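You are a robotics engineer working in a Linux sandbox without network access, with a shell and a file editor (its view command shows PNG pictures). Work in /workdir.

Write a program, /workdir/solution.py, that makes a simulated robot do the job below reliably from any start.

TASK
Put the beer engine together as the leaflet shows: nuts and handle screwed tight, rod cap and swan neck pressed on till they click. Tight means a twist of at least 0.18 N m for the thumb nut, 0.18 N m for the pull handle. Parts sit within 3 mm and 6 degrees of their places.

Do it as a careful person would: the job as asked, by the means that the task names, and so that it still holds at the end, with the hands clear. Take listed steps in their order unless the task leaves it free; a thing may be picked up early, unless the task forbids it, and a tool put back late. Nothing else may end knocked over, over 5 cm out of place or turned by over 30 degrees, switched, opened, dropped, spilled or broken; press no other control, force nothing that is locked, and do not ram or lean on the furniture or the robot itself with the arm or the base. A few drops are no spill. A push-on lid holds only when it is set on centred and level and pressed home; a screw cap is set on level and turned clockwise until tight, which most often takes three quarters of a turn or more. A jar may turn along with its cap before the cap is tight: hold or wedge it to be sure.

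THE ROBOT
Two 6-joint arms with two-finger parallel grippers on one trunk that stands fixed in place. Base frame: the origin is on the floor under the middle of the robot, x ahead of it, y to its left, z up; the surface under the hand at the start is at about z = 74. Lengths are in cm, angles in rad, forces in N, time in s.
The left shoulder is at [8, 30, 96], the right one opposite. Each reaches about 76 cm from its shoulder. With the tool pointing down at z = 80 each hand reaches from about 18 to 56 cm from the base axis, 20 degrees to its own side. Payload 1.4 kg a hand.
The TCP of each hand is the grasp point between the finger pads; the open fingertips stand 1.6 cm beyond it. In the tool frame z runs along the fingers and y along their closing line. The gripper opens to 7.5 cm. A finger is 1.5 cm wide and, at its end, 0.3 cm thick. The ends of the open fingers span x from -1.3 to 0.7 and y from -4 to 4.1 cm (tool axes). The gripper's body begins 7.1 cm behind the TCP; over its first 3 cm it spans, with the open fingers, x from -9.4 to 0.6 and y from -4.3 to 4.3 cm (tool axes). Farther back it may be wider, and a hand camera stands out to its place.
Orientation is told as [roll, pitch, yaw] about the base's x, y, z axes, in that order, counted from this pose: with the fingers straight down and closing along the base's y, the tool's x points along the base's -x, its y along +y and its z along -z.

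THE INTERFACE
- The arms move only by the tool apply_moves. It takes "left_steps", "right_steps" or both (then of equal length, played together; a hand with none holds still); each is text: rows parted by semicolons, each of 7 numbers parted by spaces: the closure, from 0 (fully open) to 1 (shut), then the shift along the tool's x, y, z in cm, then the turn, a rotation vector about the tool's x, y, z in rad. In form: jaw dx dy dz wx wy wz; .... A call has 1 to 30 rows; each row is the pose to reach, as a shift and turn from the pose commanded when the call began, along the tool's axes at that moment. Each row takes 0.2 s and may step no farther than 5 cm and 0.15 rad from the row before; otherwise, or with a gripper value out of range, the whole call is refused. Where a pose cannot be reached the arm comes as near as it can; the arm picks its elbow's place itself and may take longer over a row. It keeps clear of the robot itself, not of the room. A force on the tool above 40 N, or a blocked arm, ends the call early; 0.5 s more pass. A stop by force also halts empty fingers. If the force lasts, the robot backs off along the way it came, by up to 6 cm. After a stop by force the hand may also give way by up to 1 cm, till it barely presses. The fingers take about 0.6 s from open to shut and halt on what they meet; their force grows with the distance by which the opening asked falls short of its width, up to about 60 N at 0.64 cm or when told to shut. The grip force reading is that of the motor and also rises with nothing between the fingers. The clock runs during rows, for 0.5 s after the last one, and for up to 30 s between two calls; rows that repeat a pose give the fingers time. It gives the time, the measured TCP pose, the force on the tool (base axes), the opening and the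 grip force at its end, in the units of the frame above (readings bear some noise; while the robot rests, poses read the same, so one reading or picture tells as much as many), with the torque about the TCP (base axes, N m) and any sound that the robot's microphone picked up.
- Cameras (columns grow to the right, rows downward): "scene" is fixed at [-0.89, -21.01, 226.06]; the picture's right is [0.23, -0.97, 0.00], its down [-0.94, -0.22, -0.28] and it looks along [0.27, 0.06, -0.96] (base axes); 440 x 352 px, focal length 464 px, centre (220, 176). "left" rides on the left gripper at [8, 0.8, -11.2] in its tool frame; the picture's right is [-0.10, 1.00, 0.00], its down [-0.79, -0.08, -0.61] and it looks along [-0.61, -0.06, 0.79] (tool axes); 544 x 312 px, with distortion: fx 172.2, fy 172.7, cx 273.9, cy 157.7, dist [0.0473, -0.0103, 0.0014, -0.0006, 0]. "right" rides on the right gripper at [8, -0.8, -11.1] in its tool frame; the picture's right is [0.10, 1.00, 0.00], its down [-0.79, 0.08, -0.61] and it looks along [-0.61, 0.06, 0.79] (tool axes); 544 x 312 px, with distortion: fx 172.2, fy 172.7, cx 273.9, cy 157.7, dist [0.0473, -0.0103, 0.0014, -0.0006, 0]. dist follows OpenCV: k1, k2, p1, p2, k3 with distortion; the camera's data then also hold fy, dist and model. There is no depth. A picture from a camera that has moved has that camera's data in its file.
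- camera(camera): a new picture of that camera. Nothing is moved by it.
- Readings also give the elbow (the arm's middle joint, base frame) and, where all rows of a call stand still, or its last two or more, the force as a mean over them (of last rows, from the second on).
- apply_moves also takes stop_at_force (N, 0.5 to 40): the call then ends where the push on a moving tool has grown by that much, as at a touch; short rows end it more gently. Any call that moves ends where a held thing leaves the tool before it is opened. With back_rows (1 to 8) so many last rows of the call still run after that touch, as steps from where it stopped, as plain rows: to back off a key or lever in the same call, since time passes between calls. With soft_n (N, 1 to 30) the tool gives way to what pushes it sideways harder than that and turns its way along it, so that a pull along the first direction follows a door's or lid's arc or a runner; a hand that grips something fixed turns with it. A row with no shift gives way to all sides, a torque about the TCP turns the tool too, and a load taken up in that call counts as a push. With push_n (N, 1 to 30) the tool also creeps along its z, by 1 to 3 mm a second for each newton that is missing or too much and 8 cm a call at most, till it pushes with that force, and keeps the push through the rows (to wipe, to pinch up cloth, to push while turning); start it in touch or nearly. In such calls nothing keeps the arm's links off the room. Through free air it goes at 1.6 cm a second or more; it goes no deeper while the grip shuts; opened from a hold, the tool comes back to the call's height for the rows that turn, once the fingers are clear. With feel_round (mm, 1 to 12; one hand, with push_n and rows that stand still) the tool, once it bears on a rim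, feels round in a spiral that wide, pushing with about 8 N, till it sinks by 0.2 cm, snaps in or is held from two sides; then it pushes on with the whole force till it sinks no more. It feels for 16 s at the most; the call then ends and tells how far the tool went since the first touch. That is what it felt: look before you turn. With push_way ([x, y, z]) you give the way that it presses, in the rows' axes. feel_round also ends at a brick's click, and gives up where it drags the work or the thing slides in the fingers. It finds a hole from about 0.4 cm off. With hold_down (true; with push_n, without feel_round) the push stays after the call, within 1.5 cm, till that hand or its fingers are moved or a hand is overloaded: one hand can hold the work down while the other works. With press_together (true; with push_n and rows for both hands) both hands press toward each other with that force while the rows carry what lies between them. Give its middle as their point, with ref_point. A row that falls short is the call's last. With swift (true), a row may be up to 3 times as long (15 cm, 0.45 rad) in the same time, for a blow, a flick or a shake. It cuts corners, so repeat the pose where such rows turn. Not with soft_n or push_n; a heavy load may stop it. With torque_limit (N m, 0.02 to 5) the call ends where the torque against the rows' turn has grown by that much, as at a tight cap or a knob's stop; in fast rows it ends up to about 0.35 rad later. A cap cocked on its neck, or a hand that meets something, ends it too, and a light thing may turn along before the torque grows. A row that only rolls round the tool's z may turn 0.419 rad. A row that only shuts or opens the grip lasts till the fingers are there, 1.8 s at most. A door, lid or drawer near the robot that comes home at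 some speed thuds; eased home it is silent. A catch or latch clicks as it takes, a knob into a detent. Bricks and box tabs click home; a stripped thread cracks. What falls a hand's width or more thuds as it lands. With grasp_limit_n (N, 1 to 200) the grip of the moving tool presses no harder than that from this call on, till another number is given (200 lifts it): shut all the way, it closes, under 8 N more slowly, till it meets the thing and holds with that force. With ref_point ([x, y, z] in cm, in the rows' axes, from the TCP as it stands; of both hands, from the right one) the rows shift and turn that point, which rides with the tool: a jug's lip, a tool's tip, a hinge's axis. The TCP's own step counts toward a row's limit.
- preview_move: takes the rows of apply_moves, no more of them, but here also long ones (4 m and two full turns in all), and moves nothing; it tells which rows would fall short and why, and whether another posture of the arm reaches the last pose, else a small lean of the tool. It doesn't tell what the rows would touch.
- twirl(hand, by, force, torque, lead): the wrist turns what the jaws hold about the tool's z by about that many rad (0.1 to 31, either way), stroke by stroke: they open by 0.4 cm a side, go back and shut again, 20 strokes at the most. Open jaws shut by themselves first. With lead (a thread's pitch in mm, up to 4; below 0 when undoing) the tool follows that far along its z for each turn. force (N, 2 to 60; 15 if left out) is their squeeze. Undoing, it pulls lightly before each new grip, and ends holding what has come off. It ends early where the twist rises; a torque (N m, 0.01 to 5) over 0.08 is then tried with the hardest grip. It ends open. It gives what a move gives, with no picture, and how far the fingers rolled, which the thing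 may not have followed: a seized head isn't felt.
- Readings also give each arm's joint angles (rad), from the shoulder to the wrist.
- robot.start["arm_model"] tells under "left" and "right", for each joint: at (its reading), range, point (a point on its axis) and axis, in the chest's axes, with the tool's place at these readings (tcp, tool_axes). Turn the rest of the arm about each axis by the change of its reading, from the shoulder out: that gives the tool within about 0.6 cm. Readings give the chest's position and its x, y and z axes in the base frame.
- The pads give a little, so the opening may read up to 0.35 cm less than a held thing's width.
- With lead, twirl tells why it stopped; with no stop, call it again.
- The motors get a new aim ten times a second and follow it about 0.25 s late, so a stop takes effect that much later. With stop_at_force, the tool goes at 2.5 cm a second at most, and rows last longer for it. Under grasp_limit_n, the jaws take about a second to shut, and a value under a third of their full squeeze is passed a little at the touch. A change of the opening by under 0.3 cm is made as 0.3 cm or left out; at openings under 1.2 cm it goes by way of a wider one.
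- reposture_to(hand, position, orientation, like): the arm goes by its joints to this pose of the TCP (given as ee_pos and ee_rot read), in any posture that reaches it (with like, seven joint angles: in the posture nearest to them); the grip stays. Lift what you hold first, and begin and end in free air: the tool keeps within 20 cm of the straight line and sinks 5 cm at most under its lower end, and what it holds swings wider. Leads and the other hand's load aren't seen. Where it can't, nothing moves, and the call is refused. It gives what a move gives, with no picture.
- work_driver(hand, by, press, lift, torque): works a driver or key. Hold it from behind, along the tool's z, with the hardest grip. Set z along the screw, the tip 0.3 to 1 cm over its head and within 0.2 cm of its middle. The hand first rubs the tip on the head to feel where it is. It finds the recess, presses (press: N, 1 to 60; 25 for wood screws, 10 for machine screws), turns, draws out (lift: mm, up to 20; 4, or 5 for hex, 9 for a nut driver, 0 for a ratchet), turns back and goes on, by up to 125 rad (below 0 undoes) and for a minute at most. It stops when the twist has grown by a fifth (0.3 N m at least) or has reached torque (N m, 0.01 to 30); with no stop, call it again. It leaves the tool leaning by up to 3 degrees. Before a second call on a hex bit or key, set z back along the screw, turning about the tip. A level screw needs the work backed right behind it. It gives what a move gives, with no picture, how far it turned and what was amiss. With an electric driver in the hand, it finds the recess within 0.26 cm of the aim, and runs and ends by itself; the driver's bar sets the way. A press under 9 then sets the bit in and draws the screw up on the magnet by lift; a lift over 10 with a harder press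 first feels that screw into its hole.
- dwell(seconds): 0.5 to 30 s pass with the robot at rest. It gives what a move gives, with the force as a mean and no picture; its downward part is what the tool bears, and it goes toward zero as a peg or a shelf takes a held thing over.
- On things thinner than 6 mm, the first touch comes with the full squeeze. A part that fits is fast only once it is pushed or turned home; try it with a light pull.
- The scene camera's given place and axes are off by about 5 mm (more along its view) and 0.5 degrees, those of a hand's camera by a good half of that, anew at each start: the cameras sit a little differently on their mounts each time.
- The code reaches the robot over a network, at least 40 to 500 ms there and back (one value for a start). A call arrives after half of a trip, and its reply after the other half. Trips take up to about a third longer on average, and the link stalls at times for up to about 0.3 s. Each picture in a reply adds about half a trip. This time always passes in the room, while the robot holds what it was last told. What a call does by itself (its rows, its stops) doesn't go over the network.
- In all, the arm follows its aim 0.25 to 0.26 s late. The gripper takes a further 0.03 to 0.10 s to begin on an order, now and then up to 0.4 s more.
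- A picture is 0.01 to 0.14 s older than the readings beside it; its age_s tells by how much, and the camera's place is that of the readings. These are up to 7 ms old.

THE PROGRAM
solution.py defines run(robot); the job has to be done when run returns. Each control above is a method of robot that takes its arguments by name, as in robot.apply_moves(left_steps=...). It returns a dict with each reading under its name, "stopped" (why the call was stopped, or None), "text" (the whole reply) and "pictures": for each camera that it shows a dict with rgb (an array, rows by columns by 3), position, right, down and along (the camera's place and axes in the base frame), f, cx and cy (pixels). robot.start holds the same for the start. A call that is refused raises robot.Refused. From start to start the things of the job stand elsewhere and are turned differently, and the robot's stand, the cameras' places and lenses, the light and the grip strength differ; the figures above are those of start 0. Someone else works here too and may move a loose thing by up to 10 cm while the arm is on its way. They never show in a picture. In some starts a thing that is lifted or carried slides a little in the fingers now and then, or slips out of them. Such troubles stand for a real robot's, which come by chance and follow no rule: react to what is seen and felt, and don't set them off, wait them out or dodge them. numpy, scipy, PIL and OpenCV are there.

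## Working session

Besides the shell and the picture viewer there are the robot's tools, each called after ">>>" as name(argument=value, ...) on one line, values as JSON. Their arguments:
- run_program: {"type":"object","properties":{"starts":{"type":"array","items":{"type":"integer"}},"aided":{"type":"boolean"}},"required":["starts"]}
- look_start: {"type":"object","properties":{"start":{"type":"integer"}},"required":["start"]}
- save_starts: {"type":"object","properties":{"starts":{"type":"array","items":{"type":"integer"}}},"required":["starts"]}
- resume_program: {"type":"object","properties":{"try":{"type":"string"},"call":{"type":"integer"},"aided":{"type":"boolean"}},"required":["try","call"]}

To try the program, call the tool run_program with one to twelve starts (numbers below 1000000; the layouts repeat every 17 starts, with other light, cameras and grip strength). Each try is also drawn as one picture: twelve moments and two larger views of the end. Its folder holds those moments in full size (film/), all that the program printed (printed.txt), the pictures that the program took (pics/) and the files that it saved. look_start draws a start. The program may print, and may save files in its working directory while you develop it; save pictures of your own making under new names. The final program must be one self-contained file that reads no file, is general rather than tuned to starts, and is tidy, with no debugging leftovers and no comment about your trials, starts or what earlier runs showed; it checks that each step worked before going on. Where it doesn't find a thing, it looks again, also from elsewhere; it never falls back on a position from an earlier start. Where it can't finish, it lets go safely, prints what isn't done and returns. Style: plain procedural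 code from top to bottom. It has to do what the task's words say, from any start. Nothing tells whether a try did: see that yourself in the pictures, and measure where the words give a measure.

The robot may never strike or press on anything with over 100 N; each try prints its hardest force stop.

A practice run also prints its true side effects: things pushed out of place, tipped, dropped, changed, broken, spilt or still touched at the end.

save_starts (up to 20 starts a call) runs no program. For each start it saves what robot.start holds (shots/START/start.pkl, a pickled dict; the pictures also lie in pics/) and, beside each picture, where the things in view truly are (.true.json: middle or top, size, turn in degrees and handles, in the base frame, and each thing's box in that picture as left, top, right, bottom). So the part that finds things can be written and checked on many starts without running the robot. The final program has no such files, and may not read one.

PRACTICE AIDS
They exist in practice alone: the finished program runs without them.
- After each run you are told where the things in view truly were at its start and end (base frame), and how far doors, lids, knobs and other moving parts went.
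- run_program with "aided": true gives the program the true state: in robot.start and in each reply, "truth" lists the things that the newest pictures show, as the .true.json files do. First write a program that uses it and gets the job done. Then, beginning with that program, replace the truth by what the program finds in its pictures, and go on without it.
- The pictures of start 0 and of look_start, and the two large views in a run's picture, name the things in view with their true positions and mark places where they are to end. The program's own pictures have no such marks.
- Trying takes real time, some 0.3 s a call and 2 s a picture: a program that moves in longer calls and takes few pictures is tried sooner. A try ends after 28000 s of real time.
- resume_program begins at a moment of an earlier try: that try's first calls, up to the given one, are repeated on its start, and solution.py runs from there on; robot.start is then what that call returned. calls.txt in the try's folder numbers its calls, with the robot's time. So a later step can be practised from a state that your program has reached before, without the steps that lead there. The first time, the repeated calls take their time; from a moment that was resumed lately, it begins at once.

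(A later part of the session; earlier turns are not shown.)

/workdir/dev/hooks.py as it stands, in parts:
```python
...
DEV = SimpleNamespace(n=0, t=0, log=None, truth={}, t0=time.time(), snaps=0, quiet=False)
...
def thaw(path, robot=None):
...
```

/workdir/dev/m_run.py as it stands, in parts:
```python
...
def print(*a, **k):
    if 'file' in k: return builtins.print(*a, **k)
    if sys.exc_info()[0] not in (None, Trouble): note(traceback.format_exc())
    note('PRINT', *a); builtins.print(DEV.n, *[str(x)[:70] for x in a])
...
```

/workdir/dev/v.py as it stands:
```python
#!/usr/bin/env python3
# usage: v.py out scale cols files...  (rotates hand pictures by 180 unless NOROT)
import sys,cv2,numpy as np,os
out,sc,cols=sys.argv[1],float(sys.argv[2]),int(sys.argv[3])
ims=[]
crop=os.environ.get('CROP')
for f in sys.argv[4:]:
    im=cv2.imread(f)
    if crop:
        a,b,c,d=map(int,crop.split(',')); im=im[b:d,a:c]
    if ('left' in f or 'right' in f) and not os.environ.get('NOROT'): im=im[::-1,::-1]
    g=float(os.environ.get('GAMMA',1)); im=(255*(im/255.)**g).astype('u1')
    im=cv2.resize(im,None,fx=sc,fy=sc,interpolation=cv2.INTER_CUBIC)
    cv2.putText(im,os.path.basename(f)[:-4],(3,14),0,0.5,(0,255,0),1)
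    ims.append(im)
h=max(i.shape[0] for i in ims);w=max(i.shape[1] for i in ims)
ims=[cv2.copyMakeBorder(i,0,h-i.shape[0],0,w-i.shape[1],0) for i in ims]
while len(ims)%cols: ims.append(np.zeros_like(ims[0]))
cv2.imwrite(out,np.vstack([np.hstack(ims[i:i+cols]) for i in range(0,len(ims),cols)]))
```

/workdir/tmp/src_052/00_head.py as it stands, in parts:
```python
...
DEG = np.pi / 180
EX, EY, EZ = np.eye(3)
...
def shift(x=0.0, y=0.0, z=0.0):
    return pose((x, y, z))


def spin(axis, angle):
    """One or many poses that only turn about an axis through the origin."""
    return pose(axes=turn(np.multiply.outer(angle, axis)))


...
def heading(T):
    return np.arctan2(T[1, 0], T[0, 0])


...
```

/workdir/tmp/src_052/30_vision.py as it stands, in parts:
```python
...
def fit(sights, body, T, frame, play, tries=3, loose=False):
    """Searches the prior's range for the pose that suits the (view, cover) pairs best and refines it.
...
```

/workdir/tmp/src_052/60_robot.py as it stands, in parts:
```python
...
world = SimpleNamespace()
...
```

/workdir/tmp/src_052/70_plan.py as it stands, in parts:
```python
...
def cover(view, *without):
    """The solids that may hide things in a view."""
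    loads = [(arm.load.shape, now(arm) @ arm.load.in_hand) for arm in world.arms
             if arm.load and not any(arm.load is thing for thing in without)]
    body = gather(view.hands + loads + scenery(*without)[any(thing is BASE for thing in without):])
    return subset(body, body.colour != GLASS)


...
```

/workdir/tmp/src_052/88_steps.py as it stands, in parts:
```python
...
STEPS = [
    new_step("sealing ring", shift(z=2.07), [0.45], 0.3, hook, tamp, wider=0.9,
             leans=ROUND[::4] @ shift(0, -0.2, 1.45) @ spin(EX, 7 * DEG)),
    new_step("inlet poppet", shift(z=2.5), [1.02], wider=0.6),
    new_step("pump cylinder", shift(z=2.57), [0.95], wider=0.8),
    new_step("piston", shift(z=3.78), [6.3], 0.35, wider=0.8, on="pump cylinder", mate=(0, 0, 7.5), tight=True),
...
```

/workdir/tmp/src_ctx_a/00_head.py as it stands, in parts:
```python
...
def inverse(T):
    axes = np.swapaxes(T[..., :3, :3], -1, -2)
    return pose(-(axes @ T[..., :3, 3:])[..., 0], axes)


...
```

```bash
cd /workdir && cat src/40_models.py | sed -n 1,175p | cut -c1-200
```

```text
# ---------------------------------------------------------------- the things of the job

WHITE, RED, BLUE, GREEN, BRASS, BLACK, STEEL, GLASS, WOOD, MAROON, GREY, MOTLEY = range(12)
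SIDEWAYS = spin(EX, 90 * DEG)
ROUND = spin(EZ, np.arange(72) * 5 * DEG)
POST, STUD, OUTLET, TRAY = 8.55, 4.33, -4.57, -11.35


def loop(corners):
    return [line(a, b) for a, b in zip(corners, corners[1:] + corners[:1])]


def base_shape():
    post = shift(POST)
    solids = (box(-17.45, 12.48, -5.91, 5.91, 0, 2.07, MAROON) + disc(2.25, 2.07, 3.52, STEEL, bore=0.6)
              + box(-2.51, 2.51, -2.27, 2.27, 2.07, 2.93, BRASS, post)
              + box(-2.15, 2.15, -1.87, 1.87, 2.93, 13.4, BLACK, post)
              + box(-19.77, -17.45, -1.09, 1.09, 0, 0.2, BRASS) + box(12.48, 14.8, -1.09, 1.09, 0, 0.2, BRASS))
    marks = loop([(0, -5.96, 0.29), (6.5, -5.96, 0.29), (6.5, -5.96, 1.57), (0, -5.96, 1.57)])
    for side in (-1, 1):
        solids += disc(0.3, 2.07, 12.65, STEEL, shift(y=side * STUD))
        solids += box(-1.98, 1.98, side * 1.29, side * 1.98, 13.4, 15.91, BRASS, post)
        marks += [circle(0.49, shift(POST, side * y, 14.74) @ SIDEWAYS) for y in (1.29, 1.98)]
        for end in (-1, 1):
            corner = shift(TRAY + end * 5.15, side * 2.91)
            solids += box(0, end * 0.3, side * 0.3, -side * 1.37, 2.07, 2.69, BRASS, corner)
            solids += box(0, -end * 1.37, 0, side * 0.3, 2.07, 2.69, BRASS, corner)
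    return shape(solids, marks)


def head_shape():
    solids = (box(-2.79, 2.79, -5.5, 5.5, 0.4, 1.5, BLACK) + box(-3.7, -2.79, -1.08, 1.08, 0.4, 1.5, BLACK)
              + disc(2.25, 0, 0.4, BLACK, rims=(1, 0)) + disc(1.19, 0.42, 2.58, BRASS, shift(OUTLET), bore=0.6))
    holes = [circle(0.76, shift(z=1.5))] + [circle(0.36, shift(0, side * STUD, 1.5)) for side in (-1, 1)]
    return shape(solids, holes)


def rocker_shape():
    solids = (box(-2.15, 2.15, -1.2, 1.2, 0, 2.35, STEEL) + box(-9.75, -2.15, -0.98, 0.98, 0, 0.88, STEEL)
              + box(-0.73, 0.73, -0.73, 0.73, 2.35, 3.49, STEEL) + disc(0.27, 3.49, 5.13, STEEL))
    holes = [circle(0.46, shift(0, side * 1.2, 1.33) @ SIDEWAYS) for side in (-1, 1)]
    return shape(solids, holes + [circle(0.39, shift(-POST, 0, 0.88))])


def neck_shape():
    bow = [(3.26 * np.cos(a) - 3.26, 0, 12.82 + 3.26 * np.sin(a)) for a in np.linspace(0, np.pi, 11)]
    return shape(disc(0.87, 1.57, 3.42, STEEL) + pipe([(0, 0, 3.42)] + bow + [(-6.52, 0, 9.5)], 0.44, STEEL)
                 + disc(0.76, 8.12, 9.5, WHITE, shift(-6.52)) + disc(0.51, 0, 1.57, STEEL))


def clip_shape():
    rims = [circle(r, shift(0, y, 4.45) @ SIDEWAYS, 1.14) for r, y in ((3.46, -2.85), (3.46, -3.19), (3.2, -3.22))]
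    square = loop([(-0.81, -0.81, 1.13), (0.81, -0.81, 1.13), (0.81, 0.81, 1.13), (-0.81, 0.81, 1.13)])
    oval = [s for z, r in ((3.75, 3.2), (4.45, 3.43), (5.15, 3.2))
            for y0, y1, colour in ((2.85, 3.1, BRASS), (3.1, 3.19, GREEN))
            for s in disc(r, y0, y1, colour, shift(z=z) @ SIDEWAYS)]
    return shape(disc(1.5, 0, 1.13, BRASS) + box(-1, 1, -3.19, -1.1, 0, 1.13, BRASS), rims + square, oval)


def handle_shape():
    grip = [(1.13, 4.0), (1.09, 6.2), (1.46, 9.8), (1.82, 13.5), (1.41, 16.5)]
    knob = [(0.6, 17.45), (0.88, 18.15), (0.7, 18.7), (0.3, 19.0)]
    return shape(disc(1.48, 0, 2.05, BRASS, top=1.65) + disc(1.65, 2.05, 2.68, BRASS, top=1.18, rims=(0, 1))
                 + disc(1.18, 2.68, 4.0, BRASS, top=1.34, rims=(0, 1)) + lathe(grip, BLACK)
                 + disc(1.43, 16.5, 16.9, BRASS) + lathe(knob, BRASS))


def board_shape():
    rails = [s for x in (-8.2, -5) for s in box(x - 0.3, x + 0.3, -3.4, 3.4, 2, 2.78, WOOD)]
    return shape(box(-11, 11, -6, 6, 0, 2, WOOD) + rails + box(0, 3, 0.7, 1.5, 2, 2.37, WOOD))


def tipped(*angles):
    """The directions that point up in a round part that is tipped by these degrees."""
    return [np.array([np.sin(a * DEG), 0, np.cos(a * DEG)]) for a in angles]


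def on_axis(*heights):
    return [(0, 0, z) for z in heights]


def resting(body, ups):
    """The poses in which a shape touches the ground with each of these directions pointing up."""
    rests = pose(axes=[upright_to(up).T for up in ups])
    rests[:, 2, 3] = -carry(rests, outline(body, 1e3 * EY)[0])[..., 2].min(1)
    return rests


def model(body, sites, ups, spins=ROUND, squeeze=40, weight=0, rolls=()):
    """A kind of part.

    Sites are the places to grip it: closing line, width, worth and points. Ups are the directions
    that may point up when it lies on the table. Spins are the turns that leave it looking the same.
    Rolls are the widths of the grips in which it may turn about its own z.
    """
    sides = outline(body, 1e3 * EY)[0]
    return SimpleNamespace(shape=body, sites=sites, rests=resting(body, ups), spins=spins, squeeze=squeeze, weight=weight,
                           rolls=rolls, grips={}, middle=(sides.min(0) + sides.max(0)) / 2, span=np.ptp(sides, axis=0))


KINDS = {
    "sealing ring": model(
        shape(disc(2.9, 0, 0.5, RED, bore=2.37)),
        [(EY, 0.53, 1, [(0, y, z) for y in (-2.635, 2.635) for z in (0.55, 0.7, 0.85)])], tipped(0), squeeze=15),
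    "inlet poppet": model(
        shape(disc(0.57, 0, 1.17, WHITE) + disc(1.4, 1.17, 1.52, WHITE) + disc(0.64, 1.52, 2.65, WHITE)),
        [(EY, 1.28, 1, on_axis(2.3, 2.55, 2.8)), (EY, 2.8, 0.4, on_axis(1.3, 1.6, 2)), (EY, 1.12, 0.8, on_axis(0, 0.4))],
        tipped(0, 54, 90, 124, 180), squeeze=25),
    "pump cylinder": model(
        shape(disc(2.72, 0, 7.5, GLASS, bore=2.33)),
        [(EY, 5.44, 1, on_axis(1, 2.5, 4, 5, 6, 6.8))], tipped(0, 90), squeeze=25),
    "piston": model(
        shape(disc(2.25, 0, 1.77, WHITE) + disc(2.25, 1.77, 2.15, BLACK) + disc(2.25, 2.15, 2.5, WHITE)
              + disc(0.48, 2.5, 9.69, STEEL) + disc(0.33, 9.69, 12, STEEL)),
        [(EY, 0.96, 1, on_axis(4.5, 6, 7.5, 8.5)), (EY, 0.66, 0.7, on_axis(11.2))], tipped(0, 101, 90), squeeze=55),
    "cylinder head": model(
        head_shape(),
        [(EX, 5.58, 1, [(0, y, z) for y in (-4.2, -3.2, -2.4, 2.4, 3.2, 4.2) for z in (0.5, 0.9, 1.3)]),
         (EZ, 1.1, 0.6, [(x, y, 0.95) for x in (-2, 0, 2) for y in (-4.5, -3.3, 3.3, 4.5)])],
        [EZ, unit(np.array([-0.15, 0, -1])), -EX, EY, -EY], ROUND[:1], 55),
    "thumb nut": model(
        shape(disc(0.78, 0, 0.47, BRASS) + disc(1.3, 0.47, 1.58, BRASS, bore=0.28)),
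        [(EY, 2.6, 1, on_axis(0.3, 0.7, 1.0, 1.3, 1.6))], tipped(0, 90, 180)),
    "gland bush": model(
        shape(disc(0.7, 0, 0.98, BLUE, bore=0.52) + disc(1.2, 0.98, 2.19, BLUE, bore=0.52)),
        [(EY, 2.4, 1, on_axis(0.8, 1.2, 1.6, 2.0))], tipped(0, 90, 180)),
    "rocker arm": model(
        rocker_shape(),
        [(EX, 1.46, 0.8, on_axis(3.0, 3.5, 3.8)), (EX, 4.3, 1, on_axis(1.6, 2.0, 2.4)),
         (EY, 2.4, 1, on_axis(1.2, 1.8)), (EY, 1.96, 0.7, [(-3.8, 0, z) for z in (0.4, 1.0)]),
         (EZ, 0.88, 0.6, [(-3.8, y, 0.44) for y in (-0.3, 0.3)])],
        [EZ, EY, -EY], ROUND[:1], 55),
    "rod cap": model(
        shape(disc(0.92, 0, 1.45, RED) + disc(0.92, 1.45, 1.8, RED, top=0.36, rims=(0, 0))),
        [(EY, 1.84, 1, on_axis(0.4, 0.8, 1.1, 1.4))], tipped(0, 90, 160), squeeze=55),
    "pivot pin": model(
        shape(disc(0.39, 0, 4.35, STEEL) + disc(0.83, 4.35, 6.16, BRASS)),
        [(EY, 1.64, 1, on_axis(5.0, 5.4, 5.8)), (EY, 0.78, 0.4, on_axis(2.6))], tipped(90, 84, 180)),
    "drip catcher": model(
        shape(box(-5, 5, -2.8, 2.8, 0, 1.95, STEEL)),
        [(EY, 5.6, 1, [(x, 0, z) for x in (-3.5, -2, 0, 2, 3.5) for z in (1.3, 1.9)]),
         (EZ, 1.95, 0.6, [(x, y, 0.97) for x in (-3, 0, 3) for y in (-2, 2)])],
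        [EZ, EY, -EY], ROUND[::36], 55),
    "swan neck": model(
        neck_shape(),  # Best gripped so that the hand's own camera sees which way the spout points.
        [(ROUND[a // 5, :3, 0], 0.88, worth * {0: 0.3, 15: 0.6, 30: 1}.get(a, 0.12), on_axis(z))
         for a in range(0, 180, 15) for z, worth in ((6, 1), (8.5, 0.9), (11, 0.5))],
        [EY, -EY], ROUND[:1], 55, rolls=(0.88,)),
    "pump clip": model(
        clip_shape(),
        [(EY, 0.34, 1, [(x, -3.02, z) for x, z in ((0, 6.9), (-1.6, 6.3), (1.6, 6.3), (-2.2, 4.7), (2.2, 4.7))]),
         (EX, 6.86, 0.25, [(0, -1.7, z) for z in (2.9, 3.4, 3.9, 4.4)]), (EX, 3.0, 0.5, on_axis(0.6, 1.2))],
        [EZ, EY, unit(np.array([0, -0.85, -0.5]))], ROUND[:1], rolls=(3.0, 6.86)),
    "pull handle": model(
        handle_shape(), [(EY, 3.64, 1, on_axis(13.4)), (EY, 2.88, 0.6, on_axis(16.7)), (EY, 3.3, 0.6, on_axis(1.4))],
        tipped(0, 89), squeeze=55, weight=3.8),
}
FIRM = ("cylinder head", "thumb nut", "gland bush", "rocker arm", "rod cap", "pivot pin", "pump clip")
BASE = base_shape()
PEG_BOARD = board_shape()
PARTS_BLOCK = shape(box(-10, 10, -7.5, 7.5, 0, 2, WOOD))
SHEET = spin(EX, -27 * DEG)
# Other things: what shows of each, and the room that it takes. The leaflet is told by its foot against the table.
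BYSTANDERS = [("leaflet", shape([], loop(list(carry(SHEET, [(-21, 0, 0), (21, 0, 0), (21, 0, 29.7), (-21, 0, 29.7)]))),
                                box(-21, 21, 0.1, 0.6, 0.8, 6, WHITE, SHEET) + box(-21, 21, -3, -0.8, 0.1, 0.3, GREY)),
               shape([], unseen=box(-21.5, 21.5, -0.4, 1, -1, 30, MOTLEY, SHEET) + box(-18, 18, 4, 19, 0, 7, MOTLEY))),
              ("tin", shape(disc(3.6, 0, 10.2, RED)), shape(disc(3.9, 0, 10.5, MOTLEY)))]
# What each holder holds: the part, its pose on the holder, and how deep it is sunk in it.
HOLDERS = [("parts block", PARTS_BLOCK, [("swan neck", shift(6.15, 4, 0.25), 1.8)]),
           ("peg board", PEG_BOARD, [("sealing ring", shift(-6.5, 0, 2.78), 0), ("pull handle", shift(7.5, 2, 2.15), 1.4),
                                     ("pivot pin", shift(1.55, 1.85, 2.85) @ SIDEWAYS, 0)])]
LOOSE_PARTS = ("cylinder head", "drip catcher", "pump clip", "piston", "thumb nut", "thumb nut", "gland bush", "rod cap",
               "inlet poppet", "rocker arm", "pump cylinder")
```

```bash
cd /workdir && sed -n '/^def fit/,/^def [a-z_]*(/p' src/30_vision.py | head -50; cat dev/lib.py; cat > tmp/neck.py <<'E'
exec(open("dev/lib.py").read())
import glob
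for run in sorted(glob.glob('runs/047_*')+glob.glob('runs/052_*')):
    L=open(run+'/log.txt').read().split('\n'); out=[]
    for l in L:
        if 'SEATED swan' in l or 'CHECK swan' in l:
            n=int(l[1:].split()[0]); kind='measure' if 'SEATED' in l else 'check'
            f=glob.glob(f'{run}/ck/{n:04d}_v_{kind}_swan*')
            if not f: continue
            d=thaw(f[0]); part,views=d['part'],d['views']; seat=world.engine@STEPS[12].seat
            t=[t for t in DEV.last if t['name']=='swan neck']
            if not t: continue
            T=shift(z=(part.T-seat)[2,3])@seat
            sights=[(v,cover(v,part)) for v in views]
            fs=[fit(sights,part.shape,T@spin(EZ,a*DEG),T,(0.04,0.04,0.1,0.008,0.008,0.08),6,True) for a in (-6,0,6)]
            b=max(fs,key=lambda f:f.score)
            out.append(f"{kind[0]}{n} tt{t[0]['tilt']} true {t[0]['yaw']+90:.0f} old {np.degrees(heading(inverse(seat)@part.T)):.1f} new {np.degrees(heading(inverse(seat)@b.T)):.1f} ({np.degrees(heading(inverse(seat)@fs[1].T)):.1f}) {b.scores.round(2)}")
    print(run[5:],' | '.join(out),flush=True)
E
OMP_NUM_THREADS=1 python3 tmp/neck.py
```

```text
def fit(sights, body, T, frame, play, tries=3, loose=False):
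    """Searches the prior's range for the pose that suits the (view, cover) pairs best and refines it.

    A loose fit does not trust the shape's apparent size. The result holds the play that is left.
    """
    play = np.diag(play)[:, np.array(play) > 0] if np.ndim(play) == 1 else play
    n, seen = play.shape[1], []
    for view, cover in sights:
        _, points, pixels, normals = seen_edges(view, body, T, cover)
        thin = slice(None, None, len(points) // 250 + 1)
        if len(points):
            seen.append((view, points[thin], normals[thin],
                         pixel_slopes(view, points[thin], pixels[thin], frame) @ play))
    starts = [np.zeros(n)]
    sway = max([np.median(length(np.einsum("ni,nij->nj", normals, slope))) for _, _, normals, slope in seen] + [0])
    if sway > 0.8 and tries > 1:
        chance = np.random.default_rng(0)
        crowd = chance.normal(0, 1.2, (900, n))
        for blur, scatter in ((min(sway / 4, 3), 0.4), (min(sway / 8, 2), 0.2), (0.7, 0)):
            moves = moved(np.eye(4), frame, crowd @ play.T)
            merit = np.hstack([agreement(view, project(view, carry(moves, points)), normals, blur)
                               for view, points, normals, _ in seen]).mean(1)
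            best = crowd[np.argsort(-merit * np.exp(-0.01 * np.sum(crowd ** 2, 1)))[:60]]
            crowd = np.vstack([best, np.repeat(best, 12, 0) + chance.normal(0, scatter, (720, n))])
        for x in best:
            apart = [np.sqrt(np.mean((seen[0][3] @ (x - other)) ** 2)) for other in starts[1:]]
            if len(starts) < tries and min(apart + [9]) > 1.5:
                starts.append(x)
    pairs = [(view, cover, body, T, np.hstack([play, np.outer(ray_play(view, body, T, frame), loose * own)]))
             for (view, cover), own in zip(sights, np.eye(len(sights)))]
    found = max((refine(pairs, frame, np.r_[x, np.zeros(len(sights))], (4, 2.5, 1.6)) for x in starts),
                key=lambda f: f.score * np.exp(-0.01 * f.x @ f.x))
    found = refine(pairs, frame, found.x, (1.6, 1.4))
    found.T, found.play = moved(T, frame, play @ found.x[:n]), play @ np.linalg.cholesky(found.doubt[:n, :n])
    return found
# offline: src + hooks
import glob,pickle,json,time,sys
for f in sorted(glob.glob('/workdir/src/*.py')): exec(compile(open(f).read(),f,'exec'))
exec(open('/workdir/dev/hooks.py').read())
note=lambda *a: print(*a)
keep=lambda *a,**k: None
def mosaic(ims,cols,out='/workdir/tmp/a.png'):
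    h=max(i.shape[0] for i in ims);w=max(i.shape[1] for i in ims)
    ims=[cv2.copyMakeBorder(i,0,h-i.shape[0],0,w-i.shape[1],0) for i in ims]
    while len(ims)%cols: ims.append(np.zeros_like(ims[0]))
    cv2.imwrite(out,np.vstack([np.hstack(ims[i:i+cols]) for i in range(0,len(ims),cols)]))
047_start17 m1132 tt2 true 5 old 1.5 new 0.8 (-1.0) [0.11 0.41] | c1141 tt0 true 4 old 1.1 new 3.9 (3.9) [0.55 0.35]
047_start19 
047_start20 m1011 tt1 true 0 old -0.7 new -1.5 (-1.5) [0.25 0.22] | c1022 tt0 true 1 old -1.1 new -0.0 (-0.5) [0.4  0.19]
047_start21 
047_start24 m1300 tt1 true 2 old 0.6 new 2.3 (1.9) [0.2  0.16] | c1314 tt0 true 3 old 0.2 new 0.8 (0.8) [0.35 0.25]
047_start26 m1471 tt2 true 2 old 0.8 new 1.6 (1.6) [0.29 0.28] | c1484 tt0 true 2 old 0.4 new 0.8 (1.1) [0.42 0.28]
047_start27 m1013 tt2 true 1 old 0.6 new 0.2 (-0.1) [0.28 0.16] | c1023 tt0 true 1 old -0.0 new -0.2 (0.3) [0.44 0.21]
047_start28 m995 tt0 true 6 old 1.0 new 1.7 (1.7) [0.31 0.41] | c1002 tt0 true 6 old 2.3 new 5.0 (8.8) [0.46 0.36]
047_start29 m1060 tt17 true 13 old -0.3 new 4.8 (3.9) [0.27 0.15] | m1095 tt14 true 11 old 6.3 new 5.3 (4.1) [0.29 0.17]
047_start31 m1904 tt1 true 1 old 0.6 new -0.0 (-0.0) [0.26 0.15] | c1915 tt0 true 1 old 0.6 new 1.2 (0.9) [0.43 0.28]
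047_start32 m1296 tt2 true 11 old 1.5 new -1.0 (1.5) [0.21 0.39] | c1309 tt0 true 10 old 7.0 new 9.7 (9.7) [0.57 0.3 ]
047_start33 m1137 tt0 true 1 old 0.4 new -3.4 (-1.0) [0.24 0.3 ] | c1147 tt0 true 2 old 0.0 new 2.5 (0.4) [0.36 0.47]
052_start18 m859 tt1 true 1 old 0.4 new 0.4 (0.4) [0.37 0.2 ] | c870 tt0 true 1 old -0.1 new 0.4 (0.4) [0.45 0.22]
052_start22 m1039 tt1 true 1 old 0.6 new 0.9 (0.3) [0.25 0.25] | c1046 tt0 true 1 old -0.2 new -0.4 (-0.4) [0.32 0.32]
052_start23 m846 tt0 true 1 old 0.2 new 0.5 (0.5) [0.33 0.21] | c855 tt0 true 1 old -0.2 new 0.3 (0.6) [0.41 0.25]
052_start25 m1197 tt2 true 0 old -1.3 new 5.8 (4.2) [0.3  0.29] | c1205 tt0 true 0 old -0.0 new 0.9 (0.1) [0.46 0.41]
052_start30 m904 tt1 true 0 old 0.3 new 1.0 (0.6) [0.37 0.22] | c914 tt0 true 1 old 0.4 new 1.3 (1.0) [0.48 0.23]
052_start34 m972 tt0 true -1 old 0.1 new 0.0 (0.0) [0.34 0.35] | c980 tt0 true -1 old -0.0 new -0.0 (-0.0) [0.43 0.46]
052_start36 m1346 tt1 true 2 old 0.5 new 1.1 (1.4) [0.39 0.29] | c1357 tt0 true 2 old 0.3 new 1.4 (1.7) [0.4  0.22]
052_start37 m906 tt0 true 0 old 0.0 new -2.3 (-1.7) [0.29 0.16] | c915 tt0 true 1 old -0.4 new -0.6 (-0.6) [0.48 0.19]
052_start41 m902 tt2 true -2 old -1.0 new -1.9 (-1.9) [0.31 0.22] | c912 tt0 true -1 old -0.7 new -0.4 (-0.8) [0.45 0.29]
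052_start44 m949 tt0 true -1 old -0.2 new -2.3 (-1.8) [0.32 0.16] | c956 tt0 true -1 old -1.1 new -1.8 (-1.5) [0.49 0.02]
052_start45 m872 tt2 true 5 old 0.5 new -1.1 (-1.1) [0.21 0.25] | c880 tt0 true 5 old 1.7 new -8.1 (4.3) [0.15 0.39]
052_start48 m1161 tt5 true 2 old 0.6 new -0.2 (0.2) [0.3  0.12] | c1178 tt0 true 2 old 0.1 new -5.8 (-0.4) [0.36 0.29]
```

```bash
cd /workdir && cat tmp/v.py | head -30; OMP_NUM_THREADS=1 python3 tmp/v.py '052_start45/ck/0858_v_measure*' '052_start45/ck/0872_v_measure*' '052_start45/ck/0880_v_check*' '052_start37/ck/0906_v_measure*'
```

```text
import sys; sys.path.insert(0,'dev')
from lib import *
ims=[]
for pat in sys.argv[1:]:
    d=thaw(sorted(glob.glob('runs/'+pat))[0]); part,views=d['part'],d['views']
    for v in views:
        im=np.ascontiguousarray(cv2.resize(v.picture['rgb'][:,:,::-1],None,fx=1.5,fy=1.5,interpolation=cv2.INTER_CUBIC))
        hid,body=landmark(v)
        for (b,T,c),col in (((body,world.engine,hid),(0,255,255)),((part.shape,part.T,cover(v,part)),(0,255,0))):
            _,pts,_,_=seen_edges(v,b,T,c)
            for u in project(v,pts)*1.5+.25: cv2.circle(im,(int(u[0]),int(u[1])),0,col,-1)
        ims.append(im[::-1,::-1].copy())
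mosaic(ims,2)
```

View /workdir/tmp/a.png

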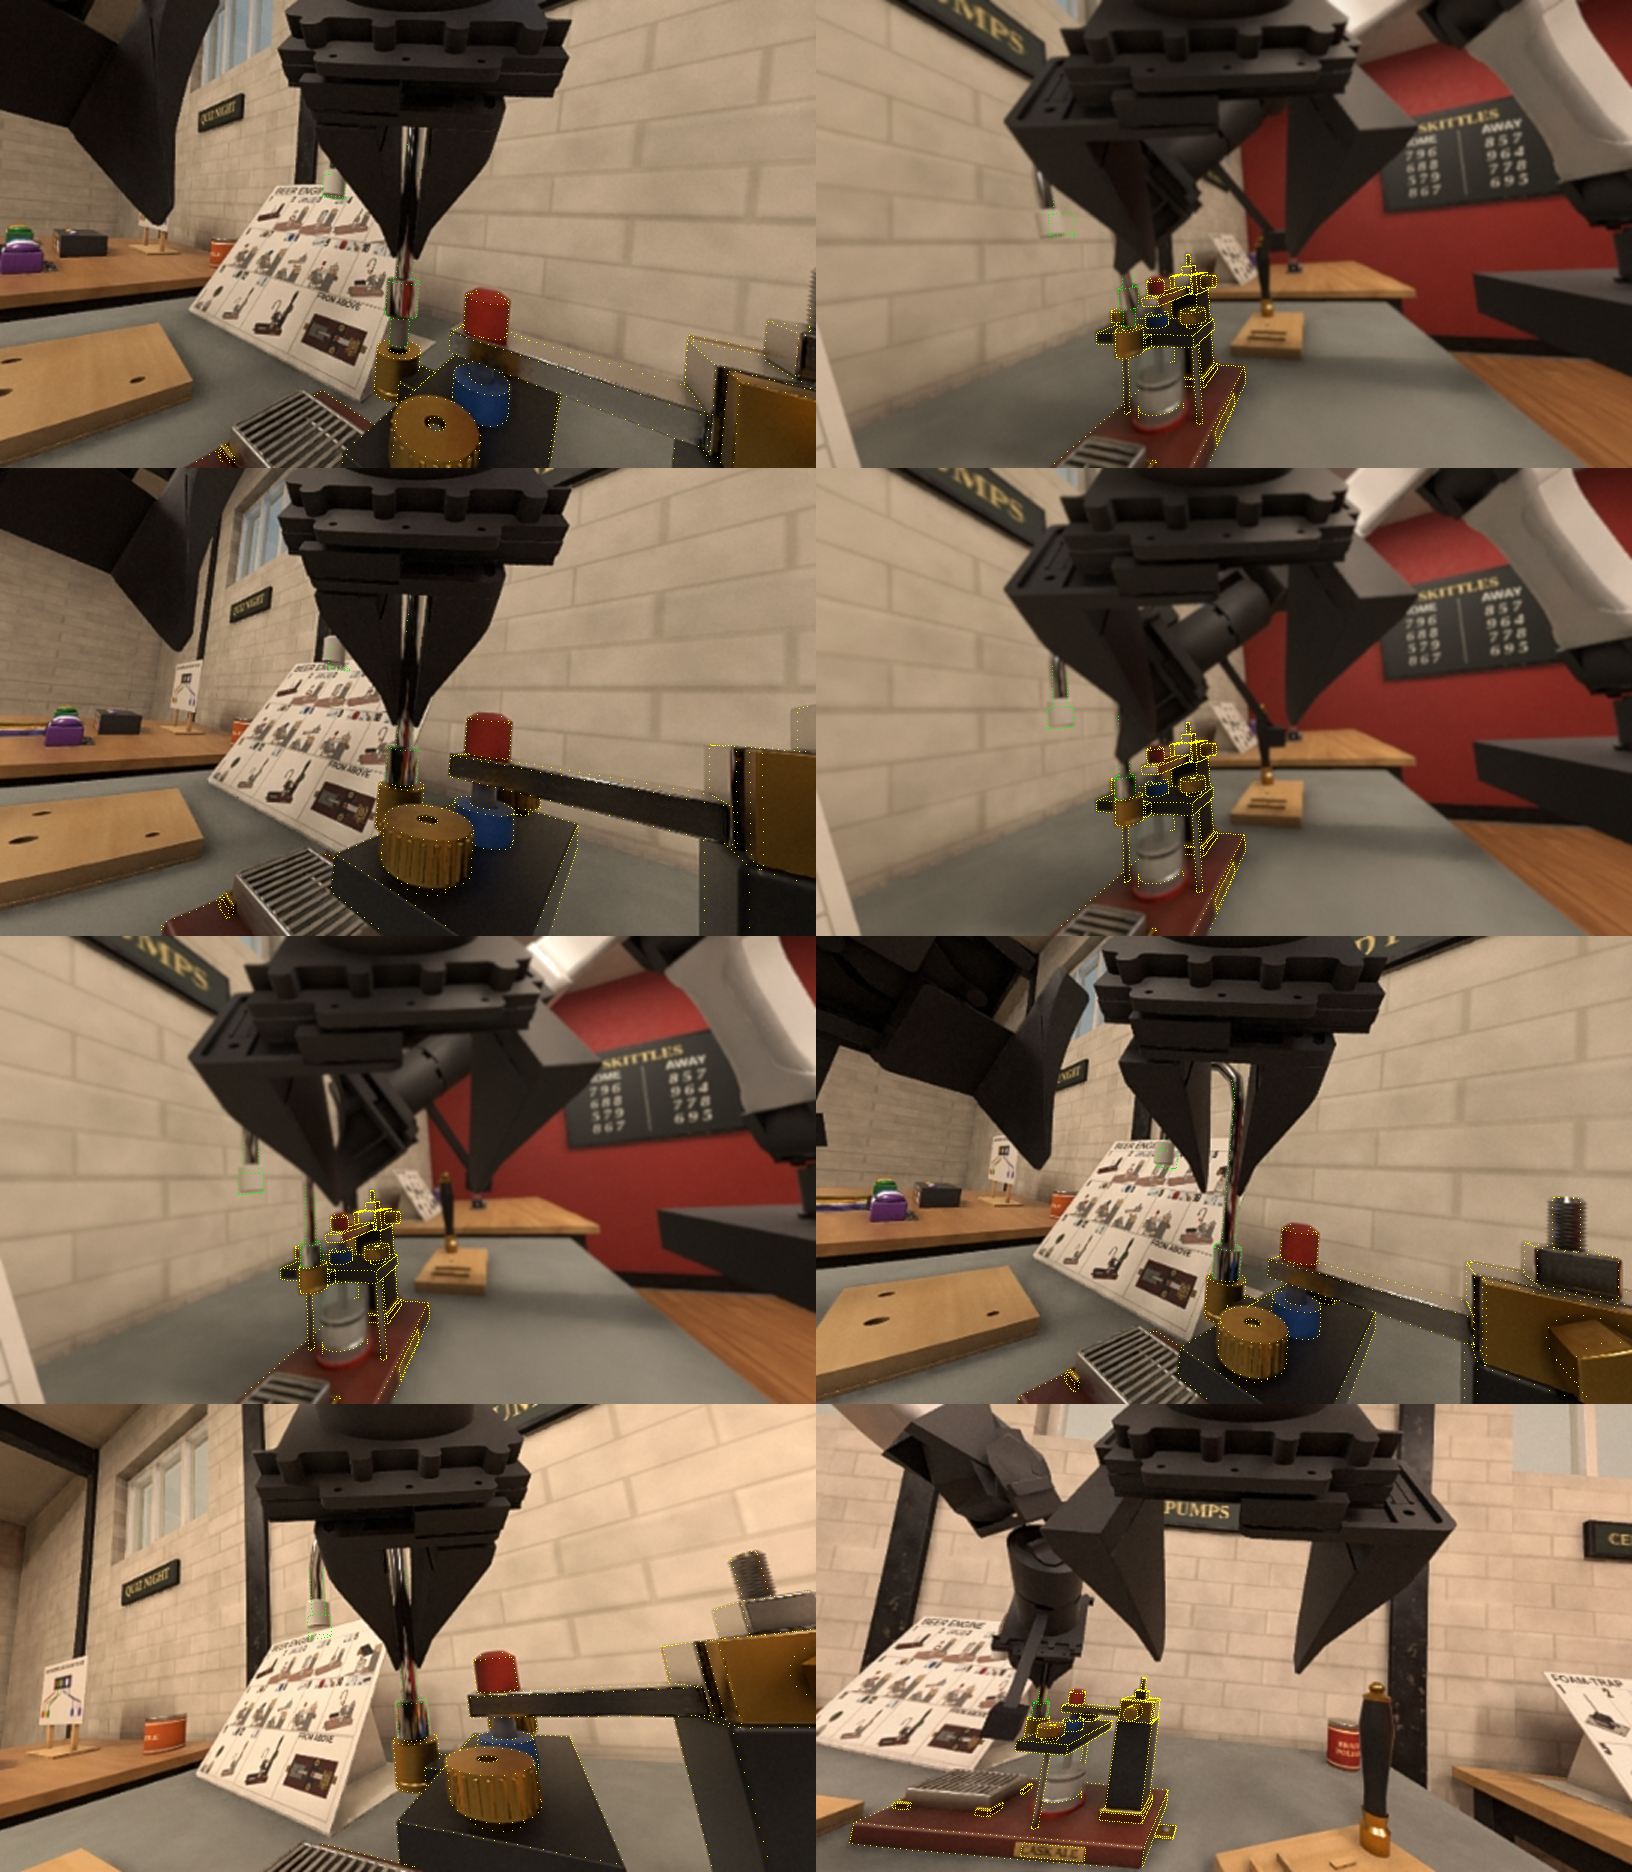

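```bash
cd /workdir && sed -n '/^def viewpoints/,$p' src/70_plan.py; sed -n '/^def close_views/,/^def get_b/p' src/78_survey.py; sed -n '/^def examine/,/^def [a-df-z]/p' src/72_find.py
```

```text
def viewpoints(arm, focus, ranges, heights, body, rolls=(0,)):
    """Tool poses that keep clear and show the focus beside the fingers, and the camera's places in them."""
    around, up, far, aside, below, roll = (a.ravel() for a in np.meshgrid(
        np.arange(-120, 121, 12) * DEG, np.array(heights) * DEG, ranges, np.array([-40, -20, 0, 20, 40]) * DEG,
        np.array([12, 28]) * DEG, np.array(rolls) * DEG))
    eyes = focus - far[:, None] * np.stack([np.cos(around) * np.cos(up), np.sin(around) * np.cos(up), -np.sin(up)], 1)
    tools = spin(EZ, around + aside) @ spin(EY, up - below - 53 * DEG) @ pose(axes=DOWN) @ spin(EZ, roll)
    tools[:, :3, 3] = eyes - tools[:, :3, :3] @ arm.mount[:3, 3]
    u, v, depth = carry(inverse(tools @ arm.mount), [focus])[:, 0].T
    q = angles(arm, tools)
    good = np.flatnonzero((np.abs(u) < 1.05 * depth) & (v > -0.65 * depth) & (v < -0.1 * depth) & (slack(arm, q) > 0.08))
    good = good[clearance(arm, q[good], OPEN, body, most=2.5) >= 2.4] if len(good) else good
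    return tools[good], eyes[good]


def cover(view, *without):
    """The solids that may hide things in a view."""
    loads = [(arm.load.shape, now(arm) @ arm.load.in_hand) for arm in world.arms
             if arm.load and not any(arm.load is thing for thing in without)]
    body = gather(view.hands + loads + scenery(*without)[any(thing is BASE for thing in without):])
    return subset(body, body.colour != GLASS)


def landmark(view, *without):
    """The base and the parts that sit firm on it, as the solids that may hide them in a view and as one shape."""
    parts = [thing for thing in world.things if thing.placed and thing.name in FIRM and not any(thing is w for w in without)]
    return cover(view, BASE, *parts), merge([(BASE, np.eye(4))] + [(p.shape, inverse(world.engine) @ p.T) for p in parts])


def in_picture(arm, tools, points):
    """For each tool pose, which of the points the hand's camera shows beside the fingers."""
    u, v, depth = np.moveaxis(carry(inverse(tools @ arm.mount), points), -1, 0)
    return (np.abs(u) < 1.4 * depth) & (v > -0.8 * depth) & (v < 0.05 * depth)


def post_watcher(arm, part, places, worker_poses):
    """Takes an arm to where its camera sees the foot of a part, at each of its places, from the working hand's side."""
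    worker = other(arm)
    working = [solid for tool in worker_poses for solid in keep_out(worker, tool)] + [(part.shape, T) for T in places]
    edges = part.shape.edges[:, :3]
    foot = edges[(edges[:, 2] < edges[:, 2].min() + 2.6) | (length(edges[:, :2]) > 5)]
    points = carry(places, foot[::len(foot) // 40 + 1])
    focus = points.mean((0, 1))
    tools, eyes = viewpoints(arm, focus, (15, 19, 24, 30, 37, 44, 52), (8, 20, 33, 48),
                             gather([(obstacles(part), np.eye(4))] + working))
    eyes, index = np.unique(eyes.round(3), axis=0, return_inverse=True)
    worth = (0.1 + length(np.cross(unit(focus - eyes), unit(focus - (worker_poses[0] @ worker.mount)[:3, 3]))) ** 2)
    for spots, tool in zip(points, worker_poses):
        hiding = gather(scenery(part) + arm_body(worker, tool))
        hiding = subset(hiding, hiding.colour != GLASS)
        worth *= np.array([0.1 + np.mean(first_hits(hiding, eye, spots).min(0) > 0.97) for eye in eyes]) ** 2
    worth = (worth / length(focus - eyes))[index.ravel()] * (1 - 0.002 * np.minimum(pace(tools, now(arm)), 100))
    worth *= in_picture(arm, tools, points.reshape(-1, 3)).mean(1) ** 2
    worth *= 0.05 + np.minimum(in_picture(arm, tools, carry(world.engine, BASE.edges[::20, :3])).mean(1), 0.6)
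    for best in np.argsort(-worth)[:30:6]:
        rows = route(arm, tools[best], OPEN, 2)
        if rows is not None and follow(arm, rows, OPEN):
            return
    raise Trouble(f"no view of the {part.name} from the side")
def close_views(part):
    """Pictures of a part from near by and from several sides."""
    focus = centre_of(part)[:3, 3]
    arm, views = world.arms[int(focus[1] < 0)], []
    park(other(arm))
    tools, eyes = viewpoints(arm, focus, (16, 20, 25, 32, 42), (20, 35, 50, 65), obstacles(arm=arm))
    hiding, around = gather(scenery(part)), focus + (2 + part.kind.span.max() / 2) * DIRECTIONS
    worth = np.array([0.1 + (first_hits(hiding, eye, focus[None], 0.4).min() > 0.95) for eye in eyes])
    worth *= in_picture(arm, tools, around).mean(1) ** 4 / length(eyes - focus) ** 2
    for _ in range(3):
        views += picture_from(arm, tools[np.argsort(-worth)[:24:6]])
        worth *= length(unit(eyes - focus) - unit((now(arm) @ arm.mount)[:3, 3] - focus))
    return views


def survey(pictures_of):
    """Takes pictures with each arm in turn, keeping above anything that may stand on the table."""
    world.things.append(UNSEEN)
    try:
        views = [view for arm in world.arms if park(other(arm)) for view in pictures_of(arm)]
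        park(world.arms[-1])
        return views
    finally:
        world.things = [thing for thing in world.things if thing is not UNSEEN]


def learn_from(views):
    """Calibrates the arms by views, and puts each view where it was truly taken from."""
    for view in views * 2:
        sight_engine(view)
        calibrate()
    for view in views:
        arm = view.arm
        view.tool = tool_at(arm, joints(arm.side, view.read) + arm.offsets)
        view.T, view.hands[0] = view.tool @ arm.mount, (view.hands[0][0], view.tool)
        locate(view, CAMERA_PLAY)


def find_large(views, name, body):
    """The best fit of a large thing that stands on the table."""
    thing = new_thing(name, body, None)
    return examine(views, thing, guesses(views, thing)[:4], (0.7, 0.7, 0, 0, 0, 0.04))[0]


def rank(views, part, poses):
    """Puts a part at the best fit near the poses, and notes whether another way of lying fits nearly as well."""
    fits = examine(views, part, poses)
    for found in fits:
        found.merit *= 1 if found.T[2, :3] @ part.kind.rests[0, 2, :3] > 0.95 else 0.8
    best = max(fits, key=lambda found: found.merit)
    axes = slice(2 if len(part.kind.spins) > 1 else 0, 3)
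    rivals = [found.merit for found in fits if np.abs(found.T - best.T)[:3, axes].max() > 0.4]
    part.T, part.merit, part.sure = best.T, best.merit, best.merit > 1.25 * max(rivals + [0.18])
    return fits


def look_closer(part, fits):
    """Checks the places of the fits from near by, till one of them clearly shows the part."""
    middles, best = carry(np.array([found.T for found in fits]), [part.kind.middle]), (0, part.T)
    for i in peaks(np.array([found.merit for found in fits]), middles, 5, 3):
        part.T = fits[i].T
        views = close_views(part)
        read_colours(views, part)
        grid = TABLE_GRID[length((TABLE_GRID - middles[i])[:, :2]) < 5]
        if views and len(grid):
            rank(views, part, [part.T, *guesses(views, part, np.repeat(grid, 8, 0))])
            best = max(best, (part.merit, part.T), key=lambda entry: entry[0])
        if best[0] > 0.24:
            break
    (part.merit, part.T), part.sure = best, best[0] > 0.15


def find_things(views):
    """Finds the table, what stands on it, and the parts."""
    read_colours(views)
    world.table = find_table(views)
    read_colours(views)
    for name, body, held in HOLDERS:
        found = find_large(views, name, merge([(body, np.eye(4))] + [(KINDS[part].shape, at) for part, at, _ in held]))
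        if found.score < 0.2:
            raise Trouble(f"the {name} is not in sight")
        world.things.append(new_thing(name, body, found.T))
        world.things += [new_thing(part, KINDS[part].shape, found.T @ at, sunk) for part, at, sunk in held]
    for name, shown, room in BYSTANDERS:
        found = find_large(views, name, shown)
        if found.score > 0.2:
            world.things.append(new_thing(name, room, found.T))
    loose = []
    for name in LOOSE_PARTS:
        if len(loose) in (0, 4, 9):
            read_colours(views)
        part = new_thing(name, KINDS[name].shape, None)
        loose.append((part, rank(views, part, guesses(views, part))))
        world.things.append(part)
    for part, fits in loose:
        if not part.sure:
            look_closer(part, fits)


def get_bearings():
def examine(views, thing, poses, play=(0.3, 0.3, 0.1, 0, 0, 0.08)):
    """Fits a thing near each of the poses, best first. The merit tells how well edges and colours bear a fit out."""
    drawn, fits = sketch(thing.shape), []
    for T in poses:
        points = carry(T, drawn.points)
        near = sorted(views, key=lambda view: -pixels_of(view, points)[2].mean())[:6]
        found = fit([(view, cover(view, thing)) for view in near], thing.shape, T, pose(points.mean(0)), play, 3)
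        found.colour = appeal(near, drawn, found.T[None], 0)[0, 0]
        found.merit = found.score * min(4 * found.colour + 0.1, 1.3) ** 0.3
        fits.append(found)
    return sorted(fits, key=lambda found: -found.merit)
```

```bash
cd /workdir && python3 dev/lg.py 52:22 882 1000 | cut -c1-135 | awk 'NR<14 || NR%4==0'; python3 dev/lg.py 52:25 1061 1150 | cut -c1-135 | awk 'NR<12 || NR%4==0'; python3 dev/lg.py 52:48 1072 1180 | cut -c1-135 | awk 'NR<10 || NR%4==0'
```

```text
== 052_start22
882 CHECK drip catcher [-11.29 -.11 2.2] z[-.3 -.3] yaw0.3 sc [.55 .5] e-t [.22 .22 -.02] tt 0 z [76.2, 78.2]
882 STEP 12 swan neck (380, 191)
882 PLAN swan neck left score .57 final True width .88 tilt 80 az 30 G [.36 -.63 8.42]
892 load .42 [176] e-t [.35 .43 .] tt 3 z [77.9, 94.9]
896 load .30 [180] e-t [.11 .4 -.04] tt 1 z [87.9, 104.5]
898 INHAND swan neck [-.01 .06 -.05] [-1.2 -1.6 -1.3]
898 m [-4.19 .22 13.83] z[.3 -1.] yaw0.1 sc [.35 .31 . .37 .21 .29] e-t [.21 .28 -.11] tt 1 z [87.9, 104.5] 
901 m [-4.36 -.22 12.66] z[.7 .1] yaw-.4 sc [.42 .33 .28 .35 .18 .29] e-t [.35 .3 -.05] tt 3 z [86.7, 103.3] 
904 m [-4.44 .08 12.91] z[.1 .2] yaw-.1 sc [.44 .34 .25 .35 .2 .29] e-t [.34 .37 -.04] tt 3 z [86.8, 103.5] 
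907 m [-4.81 -.1 12.28] z[.4 .3] yaw0.0 sc [.46 .35 .3 .35 .14 .32] e-t [.37 .4 .05] tt 3 z [86.2, 102.9] 
913 m [-4.53 .31 12.3] z[-.7 -.5] yaw0.6 sc [.44 .38 .3 .35 .17 .27] e-t [.45 .37 .01] tt 3 z [86.1, 102.9] 
916 m [-4.65 .25 12.97] z[-.2 -.1] yaw0.5 sc [.46 .35 .2 .36 .2 .3] e-t [.45 .41 .01] tt 3 z [86.8, 103.5] 
929 m [-4.46 .05 12.7] z[-.1 .] yaw-.1 sc [.45 .37 .25 .36 .17 .3] e-t [.4 .42 .05] tt 3 z [86.5, 103.3] 
947 m [-4.52 .51 12.35] z[-.7 -.5] yaw0.0 sc [.43 .39 .3 .36 .15 .28] e-t [.48 .46 .06] tt 3 z [86.0, 102.9] 
962 m [-4.78 -.07 12.47] z[.4 .1] yaw0.5 sc [.45 .36 .31 .36 .14 .31] e-t [.46 .47 .13] tt 4 z [86.2, 103.0] 
977 m [-4.74 .38 12.41] z[-.1 .1] yaw-.3 sc [.45 .38 .28 .37 .15 .34] e-t [.55 .49 .15] tt 4 z [86.1, 103.0] 
997  . l 18 at [-21. -37.85 17.08] F [1 -2 1] w 7.51 left hand out of reach, approached as far as the arm can: row 17 (row 17: the arm 
== 052_start25
1061 CHECK drip catcher [-11.28 -.01 2.13] z[.4 .2] yaw0.0 sc [.47 .51] e-t [.53 -.41 -.1] tt 0 z [76.2, 78.2]
1061 STEP 12 swan neck (438, 253)
1061 PLAN swan neck left score .65 final True width .88 tilt 60 az 30 G [.52 -.91 6.49]
1071 load .28 [133] e-t [.54 -.02 -.04] tt 3 z [77.9, 94.9]
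1075 load .33 [133] e-t [.97 .15 -.09] tt 1 z [87.7, 104.3]
1077 INHAND swan neck [. .06 .] [-.3 -.3 -1.]
1077 m [-4.18 -.06 13.66] z[.3 -.5] yaw-1.2 sc [.36 .34 .35 .36 .24 .27] e-t [.89 -.04 -.08] tt 1 z [87.7, 104.3] 
1080 m [-4.37 -.24 12.44] z[.2 .5] yaw-.6 sc [.35 .33 .38 .35 .17 .28] e-t [.91 -.04 -.1] tt 2 z [86.5, 103.1] 
1083 m [-4.53 .01 12.52] z[-.2 -.] yaw-.4 sc [.34 .32 .42 .36 .16 .27] e-t [.98 -.02 -.04] tt 2 z [86.5, 103.2] 
1089 m [-4.49 .4 12.23] z[-.4 -1.5] yaw0.3 sc [.37 .34 .46 .36 .12 .27] e-t [.93 -.03 -.05] tt 1 z [86.1, 102.9] 
1092 m [-4.86 .34 12.87] z[-.1 -.5] yaw0.4 sc [.37 .33 .41 .37 .24 .26] e-t [.99 -. -.09] tt 2 z [86.8, 103.5] 
1107 m [-4.45 -.24 12.48] z[-.2 .2] yaw0.1 sc [.37 .32 .43 .37 .11 .28] e-t [.94 -.01 -.18] tt 1 z [86.5, 103.2] 
1126 m [-4.71 -.13 12.87] z[.1 -.4] yaw-.3 sc [.36 .32 .42 .37 .18 .28] e-t [.98 .02 -.08] tt 1 z [86.9, 103.5] 
1148  . l 18 at [-11.8 -37.53 14.69] F [1 -1 1] w 7.44 left hand out of reach, approached as far as the arm can: row 17 (row 17: the ar
== 052_start48
1072 CHECK drip catcher [-11.37 -.03 2.09] z[.7 .8] yaw0.0 sc [.49 .5] e-t [-.19 .13 -.14] tt 0 z [76.2, 78.2]
1072 STEP 12 swan neck (378, 268)
1072 PLAN swan neck left score .66 final True width .88 tilt 60 az 30 G [.52 -.91 6.49]
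1083 load .32 [119] e-t [-.64 -.16 .51] tt 2 z [78.2, 95.1]
1087 load .29 [124] e-t [-.43 .05 .07] tt 11 z [86.8, 104.2]
1089 INHAND swan neck [-.27 -.13 -.67] [1.6 -9.6 1.]
1089 m [-4.3 -.02 13.37] z[-1.1 1.1] yaw-1.1 sc [.37 .29 .45 .41 .22 .39] e-t [-.46 -.16 .05] tt 11 z [86.8, 104.2] 
1092 m [-4.82 -.05 12.19] z[. 1.] yaw-.3 sc [.39 .26 .45 .41 .26 .38] e-t [-.34 -.1 .04] tt 10 z [85.7, 103.0] 
1104 m [-4.53 .24 12.04] z[.2 -.5] yaw0.7 sc [.38 .32 .49 .41 .25 .38] e-t [-.33 -.11 -.] tt 9 z [85.6, 102.9] 
1123 m [-4.54 .09 12.13] z[-.5 .5] yaw-.2 sc [.38 .35 .45 .41 .28 .38] e-t [-.28 -.12 .05] tt 8 z [85.7, 102.9] 
1142 m [-4.42 .53 12.26] z[.4 -1.3] yaw0.5 sc [.4 .39 .51 .42 .19 .37] e-t [-.24 -.05 .13] tt 4 z [85.9, 102.9] 
1161 m [-4.84 .46 11.04] z[.7 -1.5] yaw0.6 sc [.43 .33 .47 .42 .11 .39] e-t [-.35 -.17 .13] tt 5 z [84.7, 101.7] 
1178 CHECK swan neck [-4.59 .07 10.83] z[-. -.4] yaw0.1 sc [.35 .31] e-t [-.13 .18 .07] tt 0 z [84.8, 101.3]
```

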